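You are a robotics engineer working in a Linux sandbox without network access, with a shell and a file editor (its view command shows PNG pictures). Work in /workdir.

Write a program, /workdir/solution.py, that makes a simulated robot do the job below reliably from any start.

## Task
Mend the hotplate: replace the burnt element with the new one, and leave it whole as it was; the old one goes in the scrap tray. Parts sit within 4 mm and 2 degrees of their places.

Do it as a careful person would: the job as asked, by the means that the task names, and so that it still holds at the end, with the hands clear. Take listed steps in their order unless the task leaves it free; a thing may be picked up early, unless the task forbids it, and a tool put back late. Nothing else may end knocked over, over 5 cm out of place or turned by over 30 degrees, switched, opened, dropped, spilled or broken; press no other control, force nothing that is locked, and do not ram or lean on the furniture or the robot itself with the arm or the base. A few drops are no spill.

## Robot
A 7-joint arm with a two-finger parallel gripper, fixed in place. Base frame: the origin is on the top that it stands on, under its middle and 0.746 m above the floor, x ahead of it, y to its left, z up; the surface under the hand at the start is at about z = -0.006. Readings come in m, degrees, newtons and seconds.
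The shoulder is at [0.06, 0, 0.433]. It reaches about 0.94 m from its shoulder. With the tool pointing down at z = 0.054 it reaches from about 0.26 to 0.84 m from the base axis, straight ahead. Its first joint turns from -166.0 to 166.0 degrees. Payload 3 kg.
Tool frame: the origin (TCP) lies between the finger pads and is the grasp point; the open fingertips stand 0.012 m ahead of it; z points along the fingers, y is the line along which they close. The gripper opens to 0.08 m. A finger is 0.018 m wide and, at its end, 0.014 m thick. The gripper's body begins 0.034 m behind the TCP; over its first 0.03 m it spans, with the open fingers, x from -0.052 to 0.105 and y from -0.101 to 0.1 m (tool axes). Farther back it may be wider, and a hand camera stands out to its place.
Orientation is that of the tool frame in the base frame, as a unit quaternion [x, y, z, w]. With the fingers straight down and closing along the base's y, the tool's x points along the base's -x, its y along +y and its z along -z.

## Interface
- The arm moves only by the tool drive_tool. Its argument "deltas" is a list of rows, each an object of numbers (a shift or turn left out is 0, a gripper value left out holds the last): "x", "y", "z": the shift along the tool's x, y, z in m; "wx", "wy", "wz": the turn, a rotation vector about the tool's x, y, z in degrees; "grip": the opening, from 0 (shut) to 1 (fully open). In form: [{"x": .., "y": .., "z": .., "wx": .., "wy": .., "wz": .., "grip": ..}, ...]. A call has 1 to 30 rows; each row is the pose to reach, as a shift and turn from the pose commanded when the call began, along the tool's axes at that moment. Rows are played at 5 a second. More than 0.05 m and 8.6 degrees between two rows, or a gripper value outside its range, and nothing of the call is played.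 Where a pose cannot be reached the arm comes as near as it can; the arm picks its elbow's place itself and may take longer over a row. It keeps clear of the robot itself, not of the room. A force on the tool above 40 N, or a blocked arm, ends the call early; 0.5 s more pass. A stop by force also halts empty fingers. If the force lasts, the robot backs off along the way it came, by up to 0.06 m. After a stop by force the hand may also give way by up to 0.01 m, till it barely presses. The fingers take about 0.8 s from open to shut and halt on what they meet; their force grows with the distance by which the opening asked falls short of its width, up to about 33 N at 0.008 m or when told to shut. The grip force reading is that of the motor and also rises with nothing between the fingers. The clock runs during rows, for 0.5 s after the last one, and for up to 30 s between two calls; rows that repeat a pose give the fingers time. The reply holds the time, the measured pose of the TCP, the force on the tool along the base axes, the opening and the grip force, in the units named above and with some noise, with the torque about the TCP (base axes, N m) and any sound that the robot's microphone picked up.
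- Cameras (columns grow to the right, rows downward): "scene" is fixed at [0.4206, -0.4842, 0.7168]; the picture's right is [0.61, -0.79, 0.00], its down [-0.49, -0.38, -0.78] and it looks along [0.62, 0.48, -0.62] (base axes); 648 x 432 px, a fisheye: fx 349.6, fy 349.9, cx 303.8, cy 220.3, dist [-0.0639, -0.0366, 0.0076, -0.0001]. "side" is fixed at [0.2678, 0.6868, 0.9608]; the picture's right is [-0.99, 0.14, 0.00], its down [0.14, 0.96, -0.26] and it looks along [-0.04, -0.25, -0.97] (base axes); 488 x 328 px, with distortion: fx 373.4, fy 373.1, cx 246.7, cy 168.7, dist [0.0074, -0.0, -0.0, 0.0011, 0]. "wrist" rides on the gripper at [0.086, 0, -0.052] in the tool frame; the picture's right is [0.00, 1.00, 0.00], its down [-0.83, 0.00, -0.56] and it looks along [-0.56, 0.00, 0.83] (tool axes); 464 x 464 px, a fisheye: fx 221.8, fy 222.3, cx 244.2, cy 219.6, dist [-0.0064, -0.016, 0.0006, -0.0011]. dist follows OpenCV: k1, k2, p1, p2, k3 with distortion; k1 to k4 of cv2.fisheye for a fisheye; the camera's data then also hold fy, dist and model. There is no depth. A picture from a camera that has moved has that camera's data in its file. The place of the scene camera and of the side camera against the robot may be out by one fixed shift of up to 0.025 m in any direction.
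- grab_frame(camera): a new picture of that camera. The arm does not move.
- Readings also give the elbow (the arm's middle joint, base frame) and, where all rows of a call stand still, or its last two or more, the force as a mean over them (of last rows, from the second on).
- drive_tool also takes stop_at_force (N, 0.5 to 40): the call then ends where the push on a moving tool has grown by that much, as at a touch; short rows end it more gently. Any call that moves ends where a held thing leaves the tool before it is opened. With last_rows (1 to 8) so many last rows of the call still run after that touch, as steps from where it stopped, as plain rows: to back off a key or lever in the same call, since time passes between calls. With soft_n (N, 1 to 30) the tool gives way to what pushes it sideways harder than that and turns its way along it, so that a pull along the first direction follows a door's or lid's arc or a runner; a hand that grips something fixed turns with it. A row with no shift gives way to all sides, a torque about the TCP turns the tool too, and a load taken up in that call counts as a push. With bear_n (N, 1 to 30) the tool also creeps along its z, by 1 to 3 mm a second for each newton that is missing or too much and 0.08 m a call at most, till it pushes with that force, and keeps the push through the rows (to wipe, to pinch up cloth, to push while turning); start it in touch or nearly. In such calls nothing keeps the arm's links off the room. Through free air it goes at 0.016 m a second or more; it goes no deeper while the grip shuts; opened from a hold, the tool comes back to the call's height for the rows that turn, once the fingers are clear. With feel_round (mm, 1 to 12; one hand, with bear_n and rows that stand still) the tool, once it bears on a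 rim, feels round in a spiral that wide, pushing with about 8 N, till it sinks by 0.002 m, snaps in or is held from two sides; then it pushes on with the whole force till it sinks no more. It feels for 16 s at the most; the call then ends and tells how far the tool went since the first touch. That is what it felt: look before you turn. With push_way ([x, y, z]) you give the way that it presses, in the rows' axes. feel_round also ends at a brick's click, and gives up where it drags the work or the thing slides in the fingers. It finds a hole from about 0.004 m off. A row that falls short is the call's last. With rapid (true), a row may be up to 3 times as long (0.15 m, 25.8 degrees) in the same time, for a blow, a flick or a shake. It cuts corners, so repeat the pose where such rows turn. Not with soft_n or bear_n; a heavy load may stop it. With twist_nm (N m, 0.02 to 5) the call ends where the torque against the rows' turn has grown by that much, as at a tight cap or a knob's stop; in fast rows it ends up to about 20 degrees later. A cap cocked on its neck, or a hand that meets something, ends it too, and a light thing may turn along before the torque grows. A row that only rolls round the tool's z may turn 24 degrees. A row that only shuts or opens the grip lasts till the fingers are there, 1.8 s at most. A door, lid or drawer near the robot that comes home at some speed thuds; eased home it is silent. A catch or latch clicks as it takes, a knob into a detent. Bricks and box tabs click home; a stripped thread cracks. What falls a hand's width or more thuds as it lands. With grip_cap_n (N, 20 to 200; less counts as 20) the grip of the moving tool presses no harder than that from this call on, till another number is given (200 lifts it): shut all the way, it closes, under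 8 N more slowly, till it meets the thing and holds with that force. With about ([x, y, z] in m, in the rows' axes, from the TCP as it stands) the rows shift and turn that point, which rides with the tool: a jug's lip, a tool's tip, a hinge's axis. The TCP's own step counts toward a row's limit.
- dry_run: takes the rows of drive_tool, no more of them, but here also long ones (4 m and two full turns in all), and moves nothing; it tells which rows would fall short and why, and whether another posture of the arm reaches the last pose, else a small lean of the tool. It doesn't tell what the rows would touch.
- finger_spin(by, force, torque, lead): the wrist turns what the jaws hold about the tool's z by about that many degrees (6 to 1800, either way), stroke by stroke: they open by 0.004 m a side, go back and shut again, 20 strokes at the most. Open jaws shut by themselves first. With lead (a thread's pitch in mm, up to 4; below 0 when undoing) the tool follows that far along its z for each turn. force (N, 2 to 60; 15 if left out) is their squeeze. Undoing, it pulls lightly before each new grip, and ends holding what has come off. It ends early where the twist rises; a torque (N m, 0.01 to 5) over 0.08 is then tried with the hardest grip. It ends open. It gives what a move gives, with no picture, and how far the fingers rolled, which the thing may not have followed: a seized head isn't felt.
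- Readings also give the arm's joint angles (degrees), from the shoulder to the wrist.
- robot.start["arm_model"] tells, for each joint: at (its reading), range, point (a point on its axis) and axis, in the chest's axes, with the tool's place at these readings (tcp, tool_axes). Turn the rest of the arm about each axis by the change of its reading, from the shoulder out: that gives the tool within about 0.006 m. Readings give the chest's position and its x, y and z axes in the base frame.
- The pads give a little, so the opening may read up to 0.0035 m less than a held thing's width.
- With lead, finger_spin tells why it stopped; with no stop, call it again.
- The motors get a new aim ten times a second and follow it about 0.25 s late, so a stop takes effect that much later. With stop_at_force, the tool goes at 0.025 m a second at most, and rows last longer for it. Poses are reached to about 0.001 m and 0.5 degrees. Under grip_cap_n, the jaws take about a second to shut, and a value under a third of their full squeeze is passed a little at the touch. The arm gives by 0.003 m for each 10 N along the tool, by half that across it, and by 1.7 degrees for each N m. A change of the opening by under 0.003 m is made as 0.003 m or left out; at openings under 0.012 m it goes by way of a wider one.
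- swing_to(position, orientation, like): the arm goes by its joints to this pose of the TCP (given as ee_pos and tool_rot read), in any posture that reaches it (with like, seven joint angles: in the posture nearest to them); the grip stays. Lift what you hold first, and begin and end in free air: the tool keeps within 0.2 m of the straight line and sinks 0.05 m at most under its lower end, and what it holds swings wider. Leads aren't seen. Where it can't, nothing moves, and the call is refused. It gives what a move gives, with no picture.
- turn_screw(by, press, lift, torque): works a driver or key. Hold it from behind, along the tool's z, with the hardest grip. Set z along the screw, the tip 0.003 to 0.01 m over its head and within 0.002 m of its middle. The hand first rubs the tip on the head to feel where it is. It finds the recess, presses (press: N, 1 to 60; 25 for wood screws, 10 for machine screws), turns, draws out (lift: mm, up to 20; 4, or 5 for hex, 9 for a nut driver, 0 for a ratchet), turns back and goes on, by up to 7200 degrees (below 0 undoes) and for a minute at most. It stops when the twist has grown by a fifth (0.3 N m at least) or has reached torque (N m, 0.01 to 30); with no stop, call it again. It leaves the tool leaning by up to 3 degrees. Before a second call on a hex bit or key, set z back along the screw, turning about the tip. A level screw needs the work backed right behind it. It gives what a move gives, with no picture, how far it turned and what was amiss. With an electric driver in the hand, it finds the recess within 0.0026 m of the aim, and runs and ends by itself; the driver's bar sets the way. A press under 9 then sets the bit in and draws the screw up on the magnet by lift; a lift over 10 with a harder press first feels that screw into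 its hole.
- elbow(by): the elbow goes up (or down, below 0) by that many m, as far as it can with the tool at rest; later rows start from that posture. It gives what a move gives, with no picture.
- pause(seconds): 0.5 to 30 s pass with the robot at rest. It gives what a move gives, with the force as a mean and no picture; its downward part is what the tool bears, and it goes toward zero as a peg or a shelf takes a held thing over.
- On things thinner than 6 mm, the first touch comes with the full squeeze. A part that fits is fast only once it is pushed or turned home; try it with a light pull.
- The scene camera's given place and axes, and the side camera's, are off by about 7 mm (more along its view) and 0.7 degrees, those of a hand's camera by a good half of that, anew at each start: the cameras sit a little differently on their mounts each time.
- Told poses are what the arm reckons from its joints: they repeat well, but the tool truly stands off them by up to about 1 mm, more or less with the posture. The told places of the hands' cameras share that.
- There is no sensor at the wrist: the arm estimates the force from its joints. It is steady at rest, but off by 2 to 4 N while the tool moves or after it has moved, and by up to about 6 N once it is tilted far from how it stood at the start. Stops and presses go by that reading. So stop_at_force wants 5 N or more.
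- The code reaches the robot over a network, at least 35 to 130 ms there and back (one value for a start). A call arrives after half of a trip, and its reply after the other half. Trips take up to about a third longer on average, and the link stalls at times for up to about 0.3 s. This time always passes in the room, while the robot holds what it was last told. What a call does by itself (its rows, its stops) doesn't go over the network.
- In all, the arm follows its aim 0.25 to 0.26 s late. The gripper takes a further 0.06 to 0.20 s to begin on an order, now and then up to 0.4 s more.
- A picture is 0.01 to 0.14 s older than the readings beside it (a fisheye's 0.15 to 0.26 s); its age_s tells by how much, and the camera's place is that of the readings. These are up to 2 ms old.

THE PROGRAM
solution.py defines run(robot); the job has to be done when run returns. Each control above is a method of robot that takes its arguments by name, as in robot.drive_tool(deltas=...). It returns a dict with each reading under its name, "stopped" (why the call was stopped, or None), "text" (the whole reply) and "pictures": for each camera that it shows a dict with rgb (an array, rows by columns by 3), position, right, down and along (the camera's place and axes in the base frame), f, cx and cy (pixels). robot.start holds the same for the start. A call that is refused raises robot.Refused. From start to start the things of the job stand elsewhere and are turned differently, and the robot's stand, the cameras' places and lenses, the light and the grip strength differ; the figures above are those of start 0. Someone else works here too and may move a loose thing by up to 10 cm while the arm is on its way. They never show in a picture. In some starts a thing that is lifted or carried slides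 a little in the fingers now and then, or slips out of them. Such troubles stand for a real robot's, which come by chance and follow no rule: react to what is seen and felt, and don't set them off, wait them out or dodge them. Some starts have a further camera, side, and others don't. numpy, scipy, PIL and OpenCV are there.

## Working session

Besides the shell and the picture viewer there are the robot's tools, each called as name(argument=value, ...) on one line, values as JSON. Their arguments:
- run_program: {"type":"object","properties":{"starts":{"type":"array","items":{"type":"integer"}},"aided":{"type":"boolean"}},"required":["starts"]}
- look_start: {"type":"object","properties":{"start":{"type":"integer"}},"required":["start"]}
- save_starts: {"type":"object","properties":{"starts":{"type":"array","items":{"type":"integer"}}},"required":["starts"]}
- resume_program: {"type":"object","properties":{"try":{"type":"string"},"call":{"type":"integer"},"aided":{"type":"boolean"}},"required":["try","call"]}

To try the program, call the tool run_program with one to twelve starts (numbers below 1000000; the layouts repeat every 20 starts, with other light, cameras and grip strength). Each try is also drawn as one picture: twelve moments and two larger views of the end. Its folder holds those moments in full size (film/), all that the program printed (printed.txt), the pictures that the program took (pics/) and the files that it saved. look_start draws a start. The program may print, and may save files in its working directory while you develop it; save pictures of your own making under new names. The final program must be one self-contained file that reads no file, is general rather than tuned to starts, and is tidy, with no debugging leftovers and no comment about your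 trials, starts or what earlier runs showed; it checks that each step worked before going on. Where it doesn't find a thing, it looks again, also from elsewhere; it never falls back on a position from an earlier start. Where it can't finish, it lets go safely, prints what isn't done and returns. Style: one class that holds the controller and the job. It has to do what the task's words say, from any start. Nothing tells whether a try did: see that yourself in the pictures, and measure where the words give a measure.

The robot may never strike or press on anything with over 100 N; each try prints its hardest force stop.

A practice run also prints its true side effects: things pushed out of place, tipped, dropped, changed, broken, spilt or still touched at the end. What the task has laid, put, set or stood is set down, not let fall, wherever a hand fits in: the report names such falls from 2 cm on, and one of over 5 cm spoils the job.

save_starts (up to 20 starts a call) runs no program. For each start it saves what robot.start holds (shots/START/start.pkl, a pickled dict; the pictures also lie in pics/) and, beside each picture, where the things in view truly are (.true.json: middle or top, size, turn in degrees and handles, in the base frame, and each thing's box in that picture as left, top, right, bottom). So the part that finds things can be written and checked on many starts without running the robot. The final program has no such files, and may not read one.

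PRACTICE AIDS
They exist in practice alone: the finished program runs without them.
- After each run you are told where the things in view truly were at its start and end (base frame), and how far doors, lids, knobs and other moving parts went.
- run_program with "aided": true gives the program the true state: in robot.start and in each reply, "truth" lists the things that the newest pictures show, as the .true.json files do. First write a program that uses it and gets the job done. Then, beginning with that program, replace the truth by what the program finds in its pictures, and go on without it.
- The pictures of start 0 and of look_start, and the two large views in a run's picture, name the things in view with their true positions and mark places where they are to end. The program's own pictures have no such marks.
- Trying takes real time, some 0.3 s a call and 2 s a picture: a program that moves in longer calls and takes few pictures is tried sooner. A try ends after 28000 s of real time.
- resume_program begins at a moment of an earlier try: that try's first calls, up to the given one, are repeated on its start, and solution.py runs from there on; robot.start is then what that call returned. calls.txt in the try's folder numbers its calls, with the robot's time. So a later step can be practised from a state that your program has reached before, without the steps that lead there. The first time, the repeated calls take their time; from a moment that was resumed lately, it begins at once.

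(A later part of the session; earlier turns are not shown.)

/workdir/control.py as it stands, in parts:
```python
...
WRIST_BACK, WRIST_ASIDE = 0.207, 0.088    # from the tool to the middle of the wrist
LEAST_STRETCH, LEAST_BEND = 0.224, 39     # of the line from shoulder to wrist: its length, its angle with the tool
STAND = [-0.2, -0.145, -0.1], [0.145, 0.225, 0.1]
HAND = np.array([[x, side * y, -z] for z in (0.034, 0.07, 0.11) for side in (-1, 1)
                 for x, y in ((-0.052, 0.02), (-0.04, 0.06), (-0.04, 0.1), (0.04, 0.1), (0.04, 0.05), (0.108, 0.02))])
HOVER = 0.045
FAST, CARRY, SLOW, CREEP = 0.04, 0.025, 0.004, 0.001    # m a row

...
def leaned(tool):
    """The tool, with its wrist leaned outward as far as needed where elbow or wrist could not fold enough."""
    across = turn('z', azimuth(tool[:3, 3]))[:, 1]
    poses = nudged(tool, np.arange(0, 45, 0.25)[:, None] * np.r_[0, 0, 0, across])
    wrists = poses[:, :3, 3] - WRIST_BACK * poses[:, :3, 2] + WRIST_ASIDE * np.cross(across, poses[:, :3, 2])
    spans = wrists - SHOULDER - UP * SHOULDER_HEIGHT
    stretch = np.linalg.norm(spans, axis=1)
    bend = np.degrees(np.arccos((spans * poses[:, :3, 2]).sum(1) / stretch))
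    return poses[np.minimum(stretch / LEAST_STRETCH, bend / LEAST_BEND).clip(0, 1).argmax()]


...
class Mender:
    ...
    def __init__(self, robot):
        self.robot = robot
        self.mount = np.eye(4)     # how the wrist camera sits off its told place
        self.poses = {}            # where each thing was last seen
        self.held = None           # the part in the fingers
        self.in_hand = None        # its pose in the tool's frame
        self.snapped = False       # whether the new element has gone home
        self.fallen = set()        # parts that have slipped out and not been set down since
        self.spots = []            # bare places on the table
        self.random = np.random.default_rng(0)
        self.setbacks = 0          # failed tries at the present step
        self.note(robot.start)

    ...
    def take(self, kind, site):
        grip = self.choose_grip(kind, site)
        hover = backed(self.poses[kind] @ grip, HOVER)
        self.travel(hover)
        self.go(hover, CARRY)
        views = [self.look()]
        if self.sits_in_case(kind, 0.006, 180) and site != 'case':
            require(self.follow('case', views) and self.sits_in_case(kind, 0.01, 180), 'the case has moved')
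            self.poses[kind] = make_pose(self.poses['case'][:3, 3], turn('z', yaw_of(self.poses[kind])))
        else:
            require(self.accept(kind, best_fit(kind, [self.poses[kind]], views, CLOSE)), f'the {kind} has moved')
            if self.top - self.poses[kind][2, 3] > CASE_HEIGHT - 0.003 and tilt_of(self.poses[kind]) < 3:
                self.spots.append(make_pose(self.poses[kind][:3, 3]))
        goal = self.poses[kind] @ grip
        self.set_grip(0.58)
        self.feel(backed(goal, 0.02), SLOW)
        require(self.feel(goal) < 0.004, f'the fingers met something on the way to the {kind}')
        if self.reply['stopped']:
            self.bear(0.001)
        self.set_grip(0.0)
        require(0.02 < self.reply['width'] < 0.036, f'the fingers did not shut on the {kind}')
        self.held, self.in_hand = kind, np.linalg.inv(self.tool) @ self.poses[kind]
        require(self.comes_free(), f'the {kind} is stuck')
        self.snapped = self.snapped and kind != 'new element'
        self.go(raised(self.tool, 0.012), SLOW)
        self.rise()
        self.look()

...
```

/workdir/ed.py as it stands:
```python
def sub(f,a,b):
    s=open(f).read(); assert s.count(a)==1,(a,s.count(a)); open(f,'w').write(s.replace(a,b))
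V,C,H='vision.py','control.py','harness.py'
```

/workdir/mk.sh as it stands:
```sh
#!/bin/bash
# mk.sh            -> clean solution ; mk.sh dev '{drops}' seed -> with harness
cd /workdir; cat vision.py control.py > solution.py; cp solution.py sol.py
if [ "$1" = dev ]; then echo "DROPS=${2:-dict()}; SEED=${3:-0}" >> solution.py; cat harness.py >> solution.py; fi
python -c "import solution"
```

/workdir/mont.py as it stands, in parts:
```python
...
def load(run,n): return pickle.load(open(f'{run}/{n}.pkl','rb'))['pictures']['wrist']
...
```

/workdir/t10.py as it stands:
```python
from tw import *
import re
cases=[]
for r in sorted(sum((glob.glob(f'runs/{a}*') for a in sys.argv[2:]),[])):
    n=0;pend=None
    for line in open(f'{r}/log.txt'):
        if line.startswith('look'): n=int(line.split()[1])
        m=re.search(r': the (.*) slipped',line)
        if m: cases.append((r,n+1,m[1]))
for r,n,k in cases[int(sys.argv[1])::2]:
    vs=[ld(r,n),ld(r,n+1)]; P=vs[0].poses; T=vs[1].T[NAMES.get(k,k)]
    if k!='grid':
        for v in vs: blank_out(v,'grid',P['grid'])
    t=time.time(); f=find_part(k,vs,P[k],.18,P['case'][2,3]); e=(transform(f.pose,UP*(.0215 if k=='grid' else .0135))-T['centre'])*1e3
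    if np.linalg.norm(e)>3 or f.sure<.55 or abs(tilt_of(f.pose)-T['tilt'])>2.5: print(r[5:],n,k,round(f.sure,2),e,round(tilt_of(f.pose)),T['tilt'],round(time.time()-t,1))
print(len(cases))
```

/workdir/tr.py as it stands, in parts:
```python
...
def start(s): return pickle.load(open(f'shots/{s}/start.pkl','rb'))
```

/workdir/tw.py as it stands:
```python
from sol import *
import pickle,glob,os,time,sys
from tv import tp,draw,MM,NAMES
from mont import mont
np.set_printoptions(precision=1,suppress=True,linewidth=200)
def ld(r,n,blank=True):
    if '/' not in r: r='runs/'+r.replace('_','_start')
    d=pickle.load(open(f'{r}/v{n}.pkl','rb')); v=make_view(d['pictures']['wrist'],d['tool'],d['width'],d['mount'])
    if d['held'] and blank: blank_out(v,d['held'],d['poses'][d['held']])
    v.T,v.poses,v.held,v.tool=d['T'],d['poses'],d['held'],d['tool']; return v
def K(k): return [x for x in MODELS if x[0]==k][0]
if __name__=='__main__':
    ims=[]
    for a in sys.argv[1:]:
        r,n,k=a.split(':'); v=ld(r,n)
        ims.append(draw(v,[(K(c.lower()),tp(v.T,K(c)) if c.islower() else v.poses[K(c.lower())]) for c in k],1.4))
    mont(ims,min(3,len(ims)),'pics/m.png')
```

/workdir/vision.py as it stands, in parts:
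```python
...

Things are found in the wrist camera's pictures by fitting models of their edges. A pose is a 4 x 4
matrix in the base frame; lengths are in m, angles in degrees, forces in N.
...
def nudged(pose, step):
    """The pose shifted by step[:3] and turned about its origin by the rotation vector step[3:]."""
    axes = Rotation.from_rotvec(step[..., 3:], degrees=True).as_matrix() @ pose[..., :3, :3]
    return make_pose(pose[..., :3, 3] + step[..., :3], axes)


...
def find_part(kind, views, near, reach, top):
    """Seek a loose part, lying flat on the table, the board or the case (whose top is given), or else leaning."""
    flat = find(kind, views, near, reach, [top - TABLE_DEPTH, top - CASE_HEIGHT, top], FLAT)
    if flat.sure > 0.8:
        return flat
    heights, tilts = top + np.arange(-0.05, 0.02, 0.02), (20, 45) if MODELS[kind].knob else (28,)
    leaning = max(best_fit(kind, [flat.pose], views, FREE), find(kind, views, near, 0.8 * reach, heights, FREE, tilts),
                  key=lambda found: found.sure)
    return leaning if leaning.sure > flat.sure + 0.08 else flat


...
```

run_program(starts=[12,32], aided=true)

```text
start 12: the program ran to its end; ended at 309 s after 191 calls; force stops 0; side effects: none; picture: runs/020_start12/film.png
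truly, at the start (base frame, m): pan grid middle [0.479, 0.192, 0.088], turned -129.0 degrees; new element middle [0.336, 0.061, 0.022], turned 147.0 degrees; burnt element middle [0.479, 0.192, 0.08], turned -129.0 degrees; hotplate scrap top [0.619, 0.381, 0.012], turned -129.0 degrees; hotplate case middle [0.474, 0.195, 0.043], turned -129.0 degrees
truly, at the end (base frame, m): pan grid middle [0.479, 0.19, 0.088], turned -129.0 degrees; new element middle [0.479, 0.191, 0.08], turned -128.0 degrees; burnt element middle [0.618, 0.379, 0.026], turned -90.0 degrees; hotplate scrap top [0.619, 0.381, 0.012], turned -129.0 degrees; hotplate case middle [0.475, 0.195, 0.043], turned -129.0 degrees; brown board middle [0.475, 0.195, 0.004], turned -129.0 degrees; hotplate leaflet middle [0.677, 0.031, 0.132], turned -129.0 degrees; scrap tray middle [0.619, 0.381, 0.022], turned -129.0 degrees
The hotplate is mended. x1

start 32: the program ran to its end; ended at 361 s after 221 calls; force stops 0; side effects: none; picture: runs/020_start32/film.png
truly, at the start (base frame, m): pan grid middle [0.479, 0.192, 0.087], turned -129.0 degrees; new element middle [0.336, 0.061, 0.021], turned 147.0 degrees; burnt element middle [0.479, 0.192, 0.079], turned -129.0 degrees; hotplate scrap top [0.619, 0.381, 0.011], turned -129.0 degrees; hotplate leaflet middle [0.677, 0.031, 0.131], turned -129.0 degrees; hotplate case middle [0.474, 0.195, 0.042], turned -129.0 degrees; brown board middle [0.475, 0.195, 0.003], turned -129.0 degrees; gherkin middle [0.893, -0.047, 0.167], turned 41.0 degrees; open gherkin jar middle [0.913, -0.051, 0.178], turned -39.0 degrees; gherkin middle [0.909, -0.071, 0.169], turned 81.0 degrees
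truly, at the end (base frame, m): pan grid middle [0.478, 0.192, 0.087], turned -129.0 degrees; new element middle [0.479, 0.191, 0.079], turned -128.0 degrees; burnt element middle [0.62, 0.382, 0.025], turned -129.0 degrees; hotplate scrap top [0.62, 0.381, 0.011], turned -129.0 degrees; hotplate case middle [0.475, 0.195, 0.042], turned -129.0 degrees; brown board middle [0.475, 0.195, 0.003], turned -129.0 degrees; hotplate leaflet middle [0.677, 0.031, 0.131], turned -129.0 degrees; scrap tray middle [0.62, 0.381, 0.021], turned -129.0 degrees
Trying to put the burnt element in the tray: the burnt element slipped out of the fingers x1
The hotplate is mended. x1
```

```bash
cd /workdir && grep -B16 -A2 snap runs/020_start12/log.txt | cut -c1-100 | grep 'bear\|HEARD' | tr '\n' ' '
```

```text
  bear -1.5 [-4.5, 1.3, 0.9] z 36.0   bear -1.5 [-6.0, 1.7, 5.5] z 35.8   bear -1.5 [-4.4, 3.6, 6.0] z 34.8   bear -1.5 [-5.1, 2.6, 11.2] z 34.6   bear -1.5 [-3.1, 2.9, 2.4] z 29.6   bear -1.5 [-3.6, 2.4, 1.6] z 28.3   bear -1.5 [-4.3, 2.5, 2.0] z 27.4   bear -1.5 [-6.3, 1.3, 7.4] z 27.3   bear -1.5 [-7.2, 0.7, 10.1] z 27.3   bear -1.5 [-5.6, 1.2, 11.8] z 27.3   bear -1.5 [-7.4, 0.3, 17.0] z 27.2   bear -1.5 [-8.1, 0.1, 19.8] z 27.2   HEARD 221.2 snap [-10.4, -1.1, 23.7]   bear -1.5 [-10.4, -1.1, 23.7] z 26.3   bear 9.8 [-2.1, 3.6, -2.6] z 26.3 
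```

```bash
cd /workdir && python - <<'EOF'
from ed import *
sub(V,"(20, 45) if","(18, 36, 54) if")
import glob,pickle,numpy as np,collections
c=collections.Counter(); F=[]
for f in glob.glob('runs/*/v1.pkl')+glob.glob('shots/*/start.pkl'):
    p=pickle.load(open(f,'rb'))['pictures']['wrist']; c[p.get('model'),p['rgb'].shape]+=1; F.append(p['f'])
print(c,min(F),max(F))
EOF
./mk.sh; export OMP_NUM_THREADS=1; python t10.py 0 018 019 & python t10.py 1 018 019; wait; ./mk.sh dev
```

```text
Counter({('fisheye', (464, 464, 3)): 61}) 221.8 221.8
58
018_start23 23 burnt element 0.51 [1.  0.4 0.4] 0 0 2.8
018_start25 26 burnt element 0.5 [ 0.4 -0.   0.2] 56 54 2.6
018_start27 54 grid 0.24 [ -4.5 -69.9  -1.9] 25 32 4.9
58
```

run_program(starts=[100,101,102,103,104,105,106,107,108,109,110,111], aided=true)

```text
start 100: the program ran to its end; ended at 310 s after 189 calls; force stops 0; side effects: none; picture: runs/021_start100/film.png
truly, at the start (base frame, m): pan grid middle [0.303, 0.447, 0.086], turned -95.0 degrees; new element middle [0.309, 0.215, 0.02], turned -81.0 degrees; burnt element middle [0.303, 0.447, 0.078], turned -95.0 degrees; hotplate scrap top [0.315, 0.682, 0.01], turned -95.0 degrees; hotplate leaflet middle [0.563, 0.452, 0.13], turned -95.0 degrees; seamer head middle [0.882, 0.087, 0.343], slid to 0.0 (shut 0.0, open 0.076)
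truly, at the end (base frame, m): pan grid middle [0.303, 0.446, 0.086], turned -95.0 degrees; new element middle [0.303, 0.447, 0.078], turned -96.0 degrees; burnt element middle [0.316, 0.683, 0.024], turned -45.0 degrees; hotplate scrap top [0.315, 0.682, 0.01], turned -95.0 degrees; hotplate case middle [0.298, 0.448, 0.041], turned -95.0 degrees; brown board middle [0.298, 0.447, 0.002], turned -95.0 degrees; hotplate leaflet middle [0.563, 0.452, 0.13], turned -95.0 degrees; scrap tray middle [0.315, 0.682, 0.02], turned -95.0 degrees
truly, parts that move: seamer head slides from 0 (shut) to 76 (open) mm: 0 at the start, 0 to 0 on the way, 0 at the end
The hotplate is mended. x1

start 101: the program ran to its end; ended at 302 s after 183 calls; force stops 0; side effects: none; picture: runs/021_start101/film.png
truly, at the start (base frame, m): pan grid middle [0.315, -0.347, 0.079], turned 168.0 degrees; new element middle [0.048, -0.347, 0.013], turned 101.0 degrees; burnt element middle [0.315, -0.347, 0.072], turned 168.0 degrees; hotplate scrap top [0.547, -0.387, 0.004], turned 168.0 degrees; hotplate case middle [0.316, -0.341, 0.034], turned 168.0 degrees
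truly, at the end (base frame, m): pan grid middle [0.314, -0.347, 0.079], turned 168.0 degrees; new element middle [0.315, -0.347, 0.072], turned 168.0 degrees; burnt element middle [0.548, -0.387, 0.017], turned -143.0 degrees; hotplate scrap top [0.547, -0.387, 0.004], turned 168.0 degrees; hotplate case middle [0.316, -0.341, 0.034], turned 168.0 degrees; brown board middle [0.316, -0.342, -0.005], turned 168.0 degrees; hotplate leaflet middle [0.246, -0.605, 0.124], turned 168.0 degrees; scrap tray middle [0.547, -0.387, 0.014], turned 168.0 degrees
The hotplate is mended. x1

start 102: the program ran to its end; ended at 320 s after 194 calls; force stops 0; side effects: none; picture: runs/021_start102/film.png
truly, at the start (base frame, m): pan grid middle [0.382, 0.332, 0.087], turned 5.0 degrees; new element middle [0.647, 0.306, 0.021], turned -87.0 degrees; burnt element middle [0.382, 0.332, 0.079], turned 5.0 degrees; hotplate scrap top [0.149, 0.299, 0.012], turned 5.0 degrees; hotplate case middle [0.383, 0.326, 0.042], turned 5.0 degrees; brown board middle [0.383, 0.327, 0.003], turned 5.0 degrees; hotplate leaflet middle [0.342, 0.586, 0.131], turned 5.0 degrees; scrap tray middle [0.149, 0.299, 0.022], turned 5.0 degrees
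truly, at the end (base frame, m): pan grid middle [0.382, 0.332, 0.087], turned 5.0 degrees; new element middle [0.382, 0.332, 0.079], turned 5.0 degrees; burnt element middle [0.15, 0.3, 0.025], turned -173.0 degrees; hotplate scrap top [0.149, 0.3, 0.012], turned 5.0 degrees; hotplate case middle [0.383, 0.326, 0.042], turned 5.0 degrees; brown board middle [0.383, 0.327, 0.003], turned 5.0 degrees; hotplate leaflet middle [0.342, 0.586, 0.131], turned 5.0 degrees; scrap tray middle [0.149, 0.3, 0.022], turned 5.0 degrees
The hotplate is mended. x1

start 103: the program ran to its end; ended at 334 s after 196 calls; force stops 0; side effects: none; picture: runs/021_start103/film.png
truly, at the start (base frame, m): pan grid middle [0.284, 0.449, 0.085], turned -92.0 degrees; new element middle [0.296, 0.213, 0.019], turned -7.0 degrees; burnt element middle [0.284, 0.449, 0.077], turned -92.0 degrees; hotplate scrap top [0.283, 0.684, 0.009], turned -92.0 degrees; hotplate case middle [0.279, 0.449, 0.04], turned -92.0 degrees; brown board middle [0.279, 0.449, 0.001], turned -92.0 degrees
truly, at the end (base frame, m): pan grid middle [0.284, 0.449, 0.085], turned -92.0 degrees; new element middle [0.284, 0.449, 0.077], turned -93.0 degrees; burnt element middle [0.283, 0.685, 0.023], turned -83.0 degrees; hotplate scrap top [0.283, 0.685, 0.009], turned -92.0 degrees; hotplate case middle [0.279, 0.449, 0.04], turned -92.0 degrees; brown board middle [0.279, 0.449, 0.001], turned -92.0 degrees; hotplate leaflet middle [0.545, 0.477, 0.129], turned -92.0 degrees; scrap tray middle [0.283, 0.685, 0.019], turned -92.0 degrees
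Trying to put the grid back: the grid has moved x1
The hotplate is mended. x1

start 104: the program ran to its end; ended at 383 s after 231 calls; force stops 0; side effects: none; picture: runs/021_start104/film.png
truly, at the start (base frame, m): pan grid middle [0.547, 0.102, 0.082], turned -137.0 degrees; new element middle [0.401, -0.099, 0.016], turned 84.0 degrees; burnt element middle [0.547, 0.102, 0.074], turned -137.0 degrees; hotplate scrap top [0.711, 0.27, 0.006], turned -137.0 degrees; hotplate case middle [0.543, 0.106, 0.037], turned -137.0 degrees; brown board middle [0.543, 0.106, -0.002], turned -137.0 degrees; hotplate leaflet middle [0.676, -0.137, 0.126], turned -137.0 degrees; scrap tray middle [0.711, 0.27, 0.016], turned -137.0 degrees
truly, at the end (base frame, m): pan grid middle [0.546, 0.102, 0.082], turned -137.0 degrees; new element middle [0.547, 0.102, 0.074], turned -137.0 degrees; burnt element middle [0.713, 0.271, 0.02], turned -98.0 degrees; hotplate scrap top [0.712, 0.27, 0.006], turned -137.0 degrees; hotplate case middle [0.543, 0.106, 0.037], turned -137.0 degrees; brown board middle [0.543, 0.106, -0.002], turned -137.0 degrees; hotplate leaflet middle [0.676, -0.137, 0.126], turned -137.0 degrees; scrap tray middle [0.712, 0.27, 0.016], turned -137.0 degrees
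Trying to fit the new element: the new element has moved x1
Trying to fit the new element: the new element slipped out of the fingers x1
The hotplate is mended. x1

start 105: the program ran to its end; ended at 347 s after 219 calls; force stops 0; side effects: none; picture: runs/021_start105/film.png
truly, at the start (base frame, m): pan grid middle [0.383, -0.364, 0.088], turned 166.0 degrees; new element middle [0.103, -0.285, 0.022], turned -102.0 degrees; burnt element middle [0.383, -0.364, 0.08], turned 166.0 degrees; hotplate scrap top [0.613, -0.413, 0.013], turned 166.0 degrees; hotplate leaflet middle [0.32, -0.611, 0.132], turned 166.0 degrees; hotplate case middle [0.384, -0.359, 0.043], turned 166.0 degrees; brown board middle [0.384, -0.36, 0.004], turned 166.0 degrees; gherkin middle [0.339, -0.84, 0.169], turned -24.0 degrees
truly, at the end (base frame, m): pan grid middle [0.381, -0.365, 0.088], turned 166.0 degrees; new element middle [0.383, -0.364, 0.08], turned 165.0 degrees; burnt element middle [0.613, -0.413, 0.026], turned -145.0 degrees; hotplate scrap top [0.613, -0.413, 0.013], turned 166.0 degrees; hotplate case middle [0.384, -0.359, 0.043], turned 166.0 degrees; brown board middle [0.384, -0.36, 0.004], turned 166.0 degrees; hotplate leaflet middle [0.32, -0.611, 0.132], turned 166.0 degrees; scrap tray middle [0.613, -0.413, 0.023], turned 166.0 degrees
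Trying to fit the new element: the new element slipped out of the fingers x1
The hotplate is mended. x1

start 106: the program ran to its end; ended at 330 s after 195 calls; force stops 0; side effects: none; picture: runs/021_start106/film.png
truly, at the start (base frame, m): pan grid middle [0.501, 0.083, 0.079], turned -140.0 degrees; new element middle [0.327, -0.136, 0.013], turned 3.0 degrees; burnt element middle [0.501, 0.083, 0.071], turned -140.0 degrees; hotplate scrap top [0.675, 0.242, 0.004], turned -140.0 degrees; hotplate case middle [0.498, 0.087, 0.034], turned -140.0 degrees; brown board middle [0.498, 0.087, -0.005], turned -140.0 degrees; scrap tray middle [0.675, 0.242, 0.014], turned -140.0 degrees; hotplate leaflet middle [0.665, -0.112, 0.123], turned -140.0 degrees
truly, at the end (base frame, m): pan grid middle [0.501, 0.083, 0.079], turned -140.0 degrees; new element middle [0.501, 0.083, 0.071], turned -141.0 degrees; burnt element middle [0.674, 0.241, 0.017], turned -121.0 degrees; hotplate scrap top [0.675, 0.242, 0.004], turned -140.0 degrees; hotplate case middle [0.498, 0.087, 0.034], turned -140.0 degrees; brown board middle [0.498, 0.087, -0.005], turned -140.0 degrees; hotplate leaflet middle [0.665, -0.112, 0.123], turned -140.0 degrees; scrap tray middle [0.675, 0.242, 0.014], turned -140.0 degrees
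The hotplate is mended. x1

start 107: the program ran to its end; ended at 328 s after 190 calls; force stops 0; side effects: none; picture: runs/021_start107/film.png
truly, at the start (base frame, m): pan grid middle [0.453, 0.167, 0.086], turned -174.0 degrees; new element middle [0.252, 0.259, 0.02], turned 179.0 degrees; burnt element middle [0.453, 0.167, 0.078], turned -174.0 degrees; hotplate scrap top [0.686, 0.201, 0.011], turned -174.0 degrees; hotplate case middle [0.453, 0.173, 0.041], turned -174.0 degrees; brown board middle [0.453, 0.172, 0.002], turned -174.0 degrees; hotplate leaflet middle [0.48, -0.086, 0.13], turned -174.0 degrees; scrap tray middle [0.686, 0.201, 0.021], turned -174.0 degrees
truly, at the end (base frame, m): pan grid middle [0.453, 0.166, 0.086], turned -174.0 degrees; new element middle [0.453, 0.167, 0.078], turned -174.0 degrees; burnt element middle [0.686, 0.201, 0.024], turned 174.0 degrees; hotplate scrap top [0.686, 0.202, 0.011], turned -174.0 degrees; hotplate case middle [0.453, 0.173, 0.041], turned -174.0 degrees; brown board middle [0.453, 0.172, 0.002], turned -174.0 degrees; hotplate leaflet middle [0.48, -0.086, 0.13], turned -174.0 degrees; scrap tray middle [0.686, 0.202, 0.021], turned -174.0 degrees
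The hotplate is mended. x1

start 108: the program ran to its end; ended at 334 s after 207 calls; force stops 0; side effects: none; picture: runs/021_start108/film.png
truly, at the start (base frame, m): pan grid middle [0.243, 0.457, 0.08], turned -88.0 degrees; new element middle [0.326, 0.235, 0.014], turned -97.0 degrees; burnt element middle [0.243, 0.457, 0.072], turned -88.0 degrees; hotplate scrap top [0.227, 0.691, 0.004], turned -88.0 degrees; hotplate leaflet middle [0.505, 0.446, 0.124], turned -89.0 degrees; hotplate case middle [0.238, 0.456, 0.035], turned -88.0 degrees; seamer head middle [0.861, 0.169, 0.337], slid to 0.0 (shut 0.0, open 0.076)
truly, at the end (base frame, m): pan grid middle [0.244, 0.457, 0.08], turned -89.0 degrees; new element middle [0.243, 0.457, 0.072], turned -89.0 degrees; burnt element middle [0.228, 0.693, 0.018], turned -59.0 degrees; hotplate scrap top [0.227, 0.691, 0.004], turned -88.0 degrees; hotplate case middle [0.238, 0.457, 0.035], turned -88.0 degrees; brown board middle [0.238, 0.457, -0.004], turned -88.0 degrees; hotplate leaflet middle [0.505, 0.446, 0.124], turned -89.0 degrees; scrap tray middle [0.227, 0.691, 0.014], turned -88.0 degrees
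truly, parts that move: seamer head slides from 0 (shut) to 76 (open) mm: 0 at the start, 0 to 0 on the way, 0 at the end
Trying to put the grid back: the grid has moved x1
The hotplate is mended. x1

start 109: the program ran to its end; ended at 356 s after 208 calls; force stops 0; side effects: none; picture: runs/021_start109/film.png
truly, at the start (base frame, m): pan grid middle [0.137, 0.49, 0.079], turned 51.0 degrees; new element middle [0.285, 0.749, 0.013], turned -116.0 degrees; burnt element middle [0.137, 0.49, 0.071], turned 51.0 degrees; hotplate scrap top [-0.004, 0.302, 0.004], turned 51.0 degrees; hotplate case middle [0.141, 0.487, 0.034], turned 51.0 degrees
truly, at the end (base frame, m): pan grid middle [0.138, 0.491, 0.079], turned 51.0 degrees; new element middle [0.137, 0.491, 0.071], turned 50.0 degrees; burnt element middle [-0.004, 0.303, 0.017], turned -151.0 degrees; hotplate scrap top [-0.004, 0.302, 0.004], turned 51.0 degrees; hotplate case middle [0.141, 0.487, 0.034], turned 51.0 degrees; brown board middle [0.141, 0.487, -0.005], turned 51.0 degrees; hotplate leaflet middle [-0.069, 0.649, 0.123], turned 49.0 degrees; scrap tray middle [-0.004, 0.302, 0.014], turned 51.0 degrees
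Trying to fit the new element: the fingers met something on the way to the new element x1
The hotplate is mended. x1

start 110: the program ran to its end; ended at 307 s after 189 calls; force stops 0; side effects: none; picture: runs/021_start110/film.png
truly, at the start (base frame, m): pan grid middle [0.363, -0.343, 0.088], turned 169.0 degrees; new element middle [0.18, -0.235, 0.022], turned -117.0 degrees; burnt element middle [0.363, -0.343, 0.081], turned 169.0 degrees; hotplate scrap top [0.596, -0.376, 0.013], turned 169.0 degrees; hotplate case middle [0.364, -0.337, 0.043], turned 169.0 degrees
truly, at the end (base frame, m): pan grid middle [0.363, -0.343, 0.088], turned 169.0 degrees; new element middle [0.364, -0.343, 0.081], turned 169.0 degrees; burnt element middle [0.596, -0.376, 0.026], turned -141.0 degrees; hotplate scrap top [0.596, -0.376, 0.013], turned 169.0 degrees; hotplate case middle [0.365, -0.337, 0.043], turned 169.0 degrees; brown board middle [0.364, -0.338, 0.004], turned 169.0 degrees; hotplate leaflet middle [0.347, -0.605, 0.133], turned 168.0 degrees; scrap tray middle [0.596, -0.376, 0.023], turned 169.0 degrees
The hotplate is mended. x1

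start 111: the program ran to its end; ended at 301 s after 185 calls; force stops 0; side effects: none; picture: runs/021_start111/film.png
truly, at the start (base frame, m): pan grid middle [0.533, 0.132, 0.085], turned -136.0 degrees; new element middle [0.341, -0.043, 0.019], turned -123.0 degrees; burnt element middle [0.533, 0.132, 0.077], turned -136.0 degrees; hotplate scrap top [0.695, 0.303, 0.009], turned -136.0 degrees; hotplate case middle [0.529, 0.136, 0.04], turned -136.0 degrees; brown board middle [0.53, 0.136, 0.001], turned -136.0 degrees; scrap tray middle [0.695, 0.303, 0.019], turned -136.0 degrees
truly, at the end (base frame, m): pan grid middle [0.534, 0.132, 0.085], turned -136.0 degrees; new element middle [0.533, 0.133, 0.077], turned -137.0 degrees; burnt element middle [0.696, 0.303, 0.023], turned -116.0 degrees; hotplate scrap top [0.696, 0.303, 0.009], turned -136.0 degrees; hotplate case middle [0.529, 0.137, 0.04], turned -136.0 degrees; brown board middle [0.53, 0.136, 0.001], turned -136.0 degrees; hotplate leaflet middle [0.716, -0.051, 0.129], turned -134.0 degrees; scrap tray middle [0.696, 0.303, 0.019], turned -136.0 degrees
The hotplate is mended. x1
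```

```bash
cd /workdir; python st.py 021 | cut -c1-140
```

```text
021_start103 33 accept grid False 0.01 err [14.3 80.   0.4] yaw -3.3 tilt 0.4/0
021_start104 25 accept new element False 0.0 err [ 31.9 -90.2   1.4] yaw -2.9 tilt 0.4/0
021_start104 29 look 29 t 224.5 roll 41 j35 -3 -11 new element err [0.4 0.7 0.3] yaw 2.1 tilt 0.4/0 sure 0.84
021_start107 20 accept tray True 0.76 err [ 0.9  2.7 -0.8] yaw 0.2 tilt 0.0/0
021_start107 33 accept grid True 0.79 err [-0.3  2.6 -0.6] yaw 0.0 tilt 0.2/0
021_start108 34 accept grid False 0.03 err [ 26.6 -75.3   0. ] yaw -0.5 tilt 2.2/0
case                 126 mean [ 0.88 -0.08  0.31  0.04 -0.02  0.01] sd [0.1  0.48 0.45 0.41 0.36 0.03]
grid                 62 mean [ 0.74  0.2   0.58  0.14 -0.01  0.07] sd [0.11 0.51 0.61 0.48 0.38 0.1 ]
held grid            61 mean [ 0.7   0.2   0.76 -0.38 -0.07  0.15] sd [0.05 0.59 0.56 0.54 0.47 0.31]
burnt element        24 mean [ 0.74  0.22  0.23  0.47 -0.91  0.33] sd [0.14 0.57 0.88 0.56 2.9  0.83]
held burnt element   24 mean [ 0.79  0.39  0.72 -0.2  -0.67  0.24] sd [0.09 0.61 0.88 0.66 2.38 0.53]
tray                 24 mean [ 0.8   0.38  0.74  0.12 -0.1   0.01] sd [0.11 0.62 0.82 0.62 0.38 0.03]
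new element          43 mean [0.91 0.23 0.46 0.46 0.2  0.19] sd [0.05 0.67 0.55 0.61 0.67 0.24]
held new element     42 mean [ 0.87  0.44  0.31 -0.11  0.45 -0.02] sd [0.06 0.58 0.58 0.57 0.53 0.55]
snaps [20.6, 23.9, 22.7, 22.8, 19.2, 23.6, 21.7, 23.0, 21.8, 20.9, 22.0, 19.6]
```

```bash
cd /workdir; grep -B8 -A12 'fingers met' runs/021_start109/log.txt | cut -c1-170; grep -h 'approach False' runs/021*/log.txt | cut -c1-150 | head -5; tail -22 runs/021_start105/log.txt | cut -c1-130
```

```text
look 23 t 179.2 roll 0 j35 -12 12  
look 24 t 184.1 roll 80 j35 3 -4  
  accept new element True 0.93 err [-1.1  0.9  1.3] yaw 1.6 tilt 0.0/0
  approach False -23 0 would fall short: row 15 (row 15: the arm is stretched; short by 0.008 m and 0.0 degrees; 
  approach True -38 0 every row is in reach
  grip lean 0 1.5 s
look 25 t 192.8 roll -38 j35 -15 17  
  accept new element True 0.91 err [-0.8  1.2  0.3] yaw 0.7 tilt 0.4/0
Trying to fit the new element: the fingers met something on the way to the new element
look 26 t 208.2 roll 0 j35 8 -8  
look 27 t 212.9 roll 80 j35 23 -24  
  accept new element True 0.91 err [-1.2  0.9  1.6] yaw 1.0 tilt 0.4/0
  approach True -23 0 every row is in reach
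  grip lean 0 0.8 s
look 28 t 221.1 roll -23 j35 5 -6  
  accept new element True 0.85 err [-0.8  1.4  0.3] yaw 0.2 tilt 0.4/0
  shut 0.0248 [0.8, -1.2, 0.1] clear 0.031 [72.4, 91.1, 3.6, 27.2, -4.5, 61.5, 25.5]
  bear 6.0 [1.3, -0.2, -3.1] z -24.0
look 29 t 236.7 roll -24 j35 2 -2 new element err [0.2 1.2 0.4] yaw 0.0 tilt 0.1/0 sure 0.66
look 30 t 245.3 roll 135 j35 30 -42 new element err [-0.6 -0.2  0.7] yaw 0.0 tilt 0.8/0 sure 0.93
  accept case True 0.97 err [-0.5  0.5  1.1] yaw -0.4 tilt 0.0/0
  approach False -23 0 would fall short: row 15 (row 15: the arm is stretched; short by 0.008 m and 0.0 degrees; 
look 38 t 286.6 roll 0 j35 -1 0  
  accept grid True 0.84 err [ 0.3 -0.1 -0. ] yaw -0.2 tilt 0.0/0
  approach True 22 0 every row is in reach
  grip lean 0 0.7 s
look 39 t 291.7 roll 22 j35 0 -3  
  accept grid True 0.8 err [ 0.4  0.2 -0.8] yaw -0.2 tilt 0.2/0
  shut 0.0288 [-1.8, -2.0, 1.9] clear 0.052 [-17.0, 36.9, -0.1, 146.9, -3.4, -4.2, -19.7]
  bear 6.0 [-0.7, -1.2, -4.9] z -20.9
look 40 t 308.4 roll 22 j35 3 -2 grid err [ 0.6  0.3 -1. ] yaw 0.0 tilt 0.4/0 sure 0.76
look 41 t 312.5 roll 34 j35 -4 5 grid err [ 0.5  0.1 -1.1] yaw -0.4 tilt 0.3/1 sure 0.68
  accept case True 0.91 err [-0.3  0.4 -0.2] yaw -0.2 tilt 0.0/0
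look 42 t 315.5 roll 34 j35 -4 6 grid err [ 0.5  0.1 -0.7] yaw -0.4 tilt 0.5/0 sure 0.65
  accept case True 0.9 err [-0.   0.5 -0.3] yaw -0.2 tilt 0.0/0
  STOP 322.0 stopped in row 25: the force on the tool changed by as much as was asked; t [0.3812, -0.3651, 0.108]
  bear -1.5 [-0.4, -0.5, -2.0] z 41.8
  bear -1.5 [-0.6, 0.6, 3.6] z 41.7
  bear 2.9 [0.1, -1.2, -1.1] z 41.6
look 43 t 335.1 roll 0 j35 -11 10  
look 44 t 339.7 roll 80 j35 2 -2  
  accept case True 0.74 err [-0.4  0.2 -0.7] yaw -0.2 tilt 0.0/0
  accept grid True 0.59 err [0.5 0.6 0. ] yaw -0.1 tilt 0.0/0
The hotplate is mended.
```

```bash
cd /workdir && python - <<'EOF'
from ed import *
sub(C,'''"""The tool, with its wrist leaned outward as far as needed where elbow or wrist could not fold enough."""''','''"""The tool, leaned out or in as little as needed where the arm could not fold or stretch enough."""''')
sub(C,"    poses = nudged(tool, np.arange(0, 45, 0.25)[:, None] * np.r_[0, 0, 0, across])\n","    poses = nudged(tool, np.outer(sorted(np.arange(-30, 45, 0.25), key=abs), np.r_[0, 0, 0, across]))\n")
sub(C,"    return poses[np.minimum(stretch / LEAST_STRETCH, bend / LEAST_BEND).clip(0, 1).argmax()]\n","""    ease = np.min([stretch / LEAST_STRETCH, MOST_STRETCH / stretch, bend / LEAST_BEND], axis=0)
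    return poses[ease.clip(0, 1).argmax()]
""")
sub(C,"LEAST_STRETCH, LEAST_BEND = 0.224, 39     # of the line from shoulder to wrist: its length, its angle with the tool\n","""LEAST_STRETCH, MOST_STRETCH = 0.224, 0.7  # from shoulder to wrist
LEAST_BEND = 39                           # between that line and the tool
""")
sub(C,"HOVER = 0.045\n","HOVER = 0.045                             # from a part, for the last look before a grip\n")
sub(C,"the fingers met something on the way to the {kind}","the fingers did not get down to the {kind}")
sub(C,"# where each thing was last seen","# where each thing was last seen, or is to be sought first")
EOF
./mk.sh; awk 'length>120{print FILENAME": "FNR": "$0}' vision.py control.py; python -m pyflakes solution.py 2>&1 | head; for w in $(grep -oE '\b[A-Z][A-Z_]{2,}\b' solution.py | sort -u); do n=$(grep -ow $w solution.py | wc -l); [ $n -lt 2 ] && echo unused $w; done; for w in $(grep -oP 'def \K\w+' solution.py); do n=$(grep -ow $w solution.py | wc -l); [ $n -lt 2 ] && echo unused $w; done; sed -n 1,20p control.py
```

```text
vision.py: 176:            np.vstack([fourfold(np.vstack([spoke + beside, spoke - beside]), 45), ring * 0.09 + low, ring * 0.066 + low]))
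vision.py: 365:         at, ahead, out = (project(view, transform(pose, rows[:, :3] + 1e-4 * way)) for way in (0, rows[:, 3:6], outward))
control.py: 251:         """Keep a sure finding. Of the four turns in which a square thing looks alike, the nearest to its last counts."""
control.py: 292:         for place, roll in [(self.tool[:3, 3], roll_of(self.tool))] + [(place, 20 * self.setbacks) for place in circuit]:
control.py: 303:                 return max((spun(case.pose, a) for a in range(0, 360, 90)), key=lambda pose: pose[:3, 0] @ away), tray.pose
python3.13: No module named pyflakes
unused INTER_LINEAR
unused __init__


# ---------------------------------------------------------------- the hand

DOWN = np.diag([-1.0, 1.0, -1.0, 1.0])
SHOULDER, SHOULDER_HEIGHT = np.array([0.06, 0.0, 0.0]), 0.433
WRIST_BACK, WRIST_ASIDE = 0.207, 0.088    # from the tool to the middle of the wrist
LEAST_STRETCH, MOST_STRETCH = 0.224, 0.7  # from shoulder to wrist
LEAST_BEND = 39                           # between that line and the tool
STAND = [-0.2, -0.145, -0.1], [0.145, 0.225, 0.1]
HAND = np.array([[x, side * y, -z] for z in (0.034, 0.07, 0.11) for side in (-1, 1)
                 for x, y in ((-0.052, 0.02), (-0.04, 0.06), (-0.04, 0.1), (0.04, 0.1), (0.04, 0.05), (0.108, 0.02))])
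HOVER = 0.045                             # from a part, for the last look before a grip
FAST, CARRY, SLOW, CREEP = 0.04, 0.025, 0.004, 0.001    # m a row


def raised(pose, height):
    return make_pose(pose[:3, 3] + UP * height, pose[:3, :3])
```

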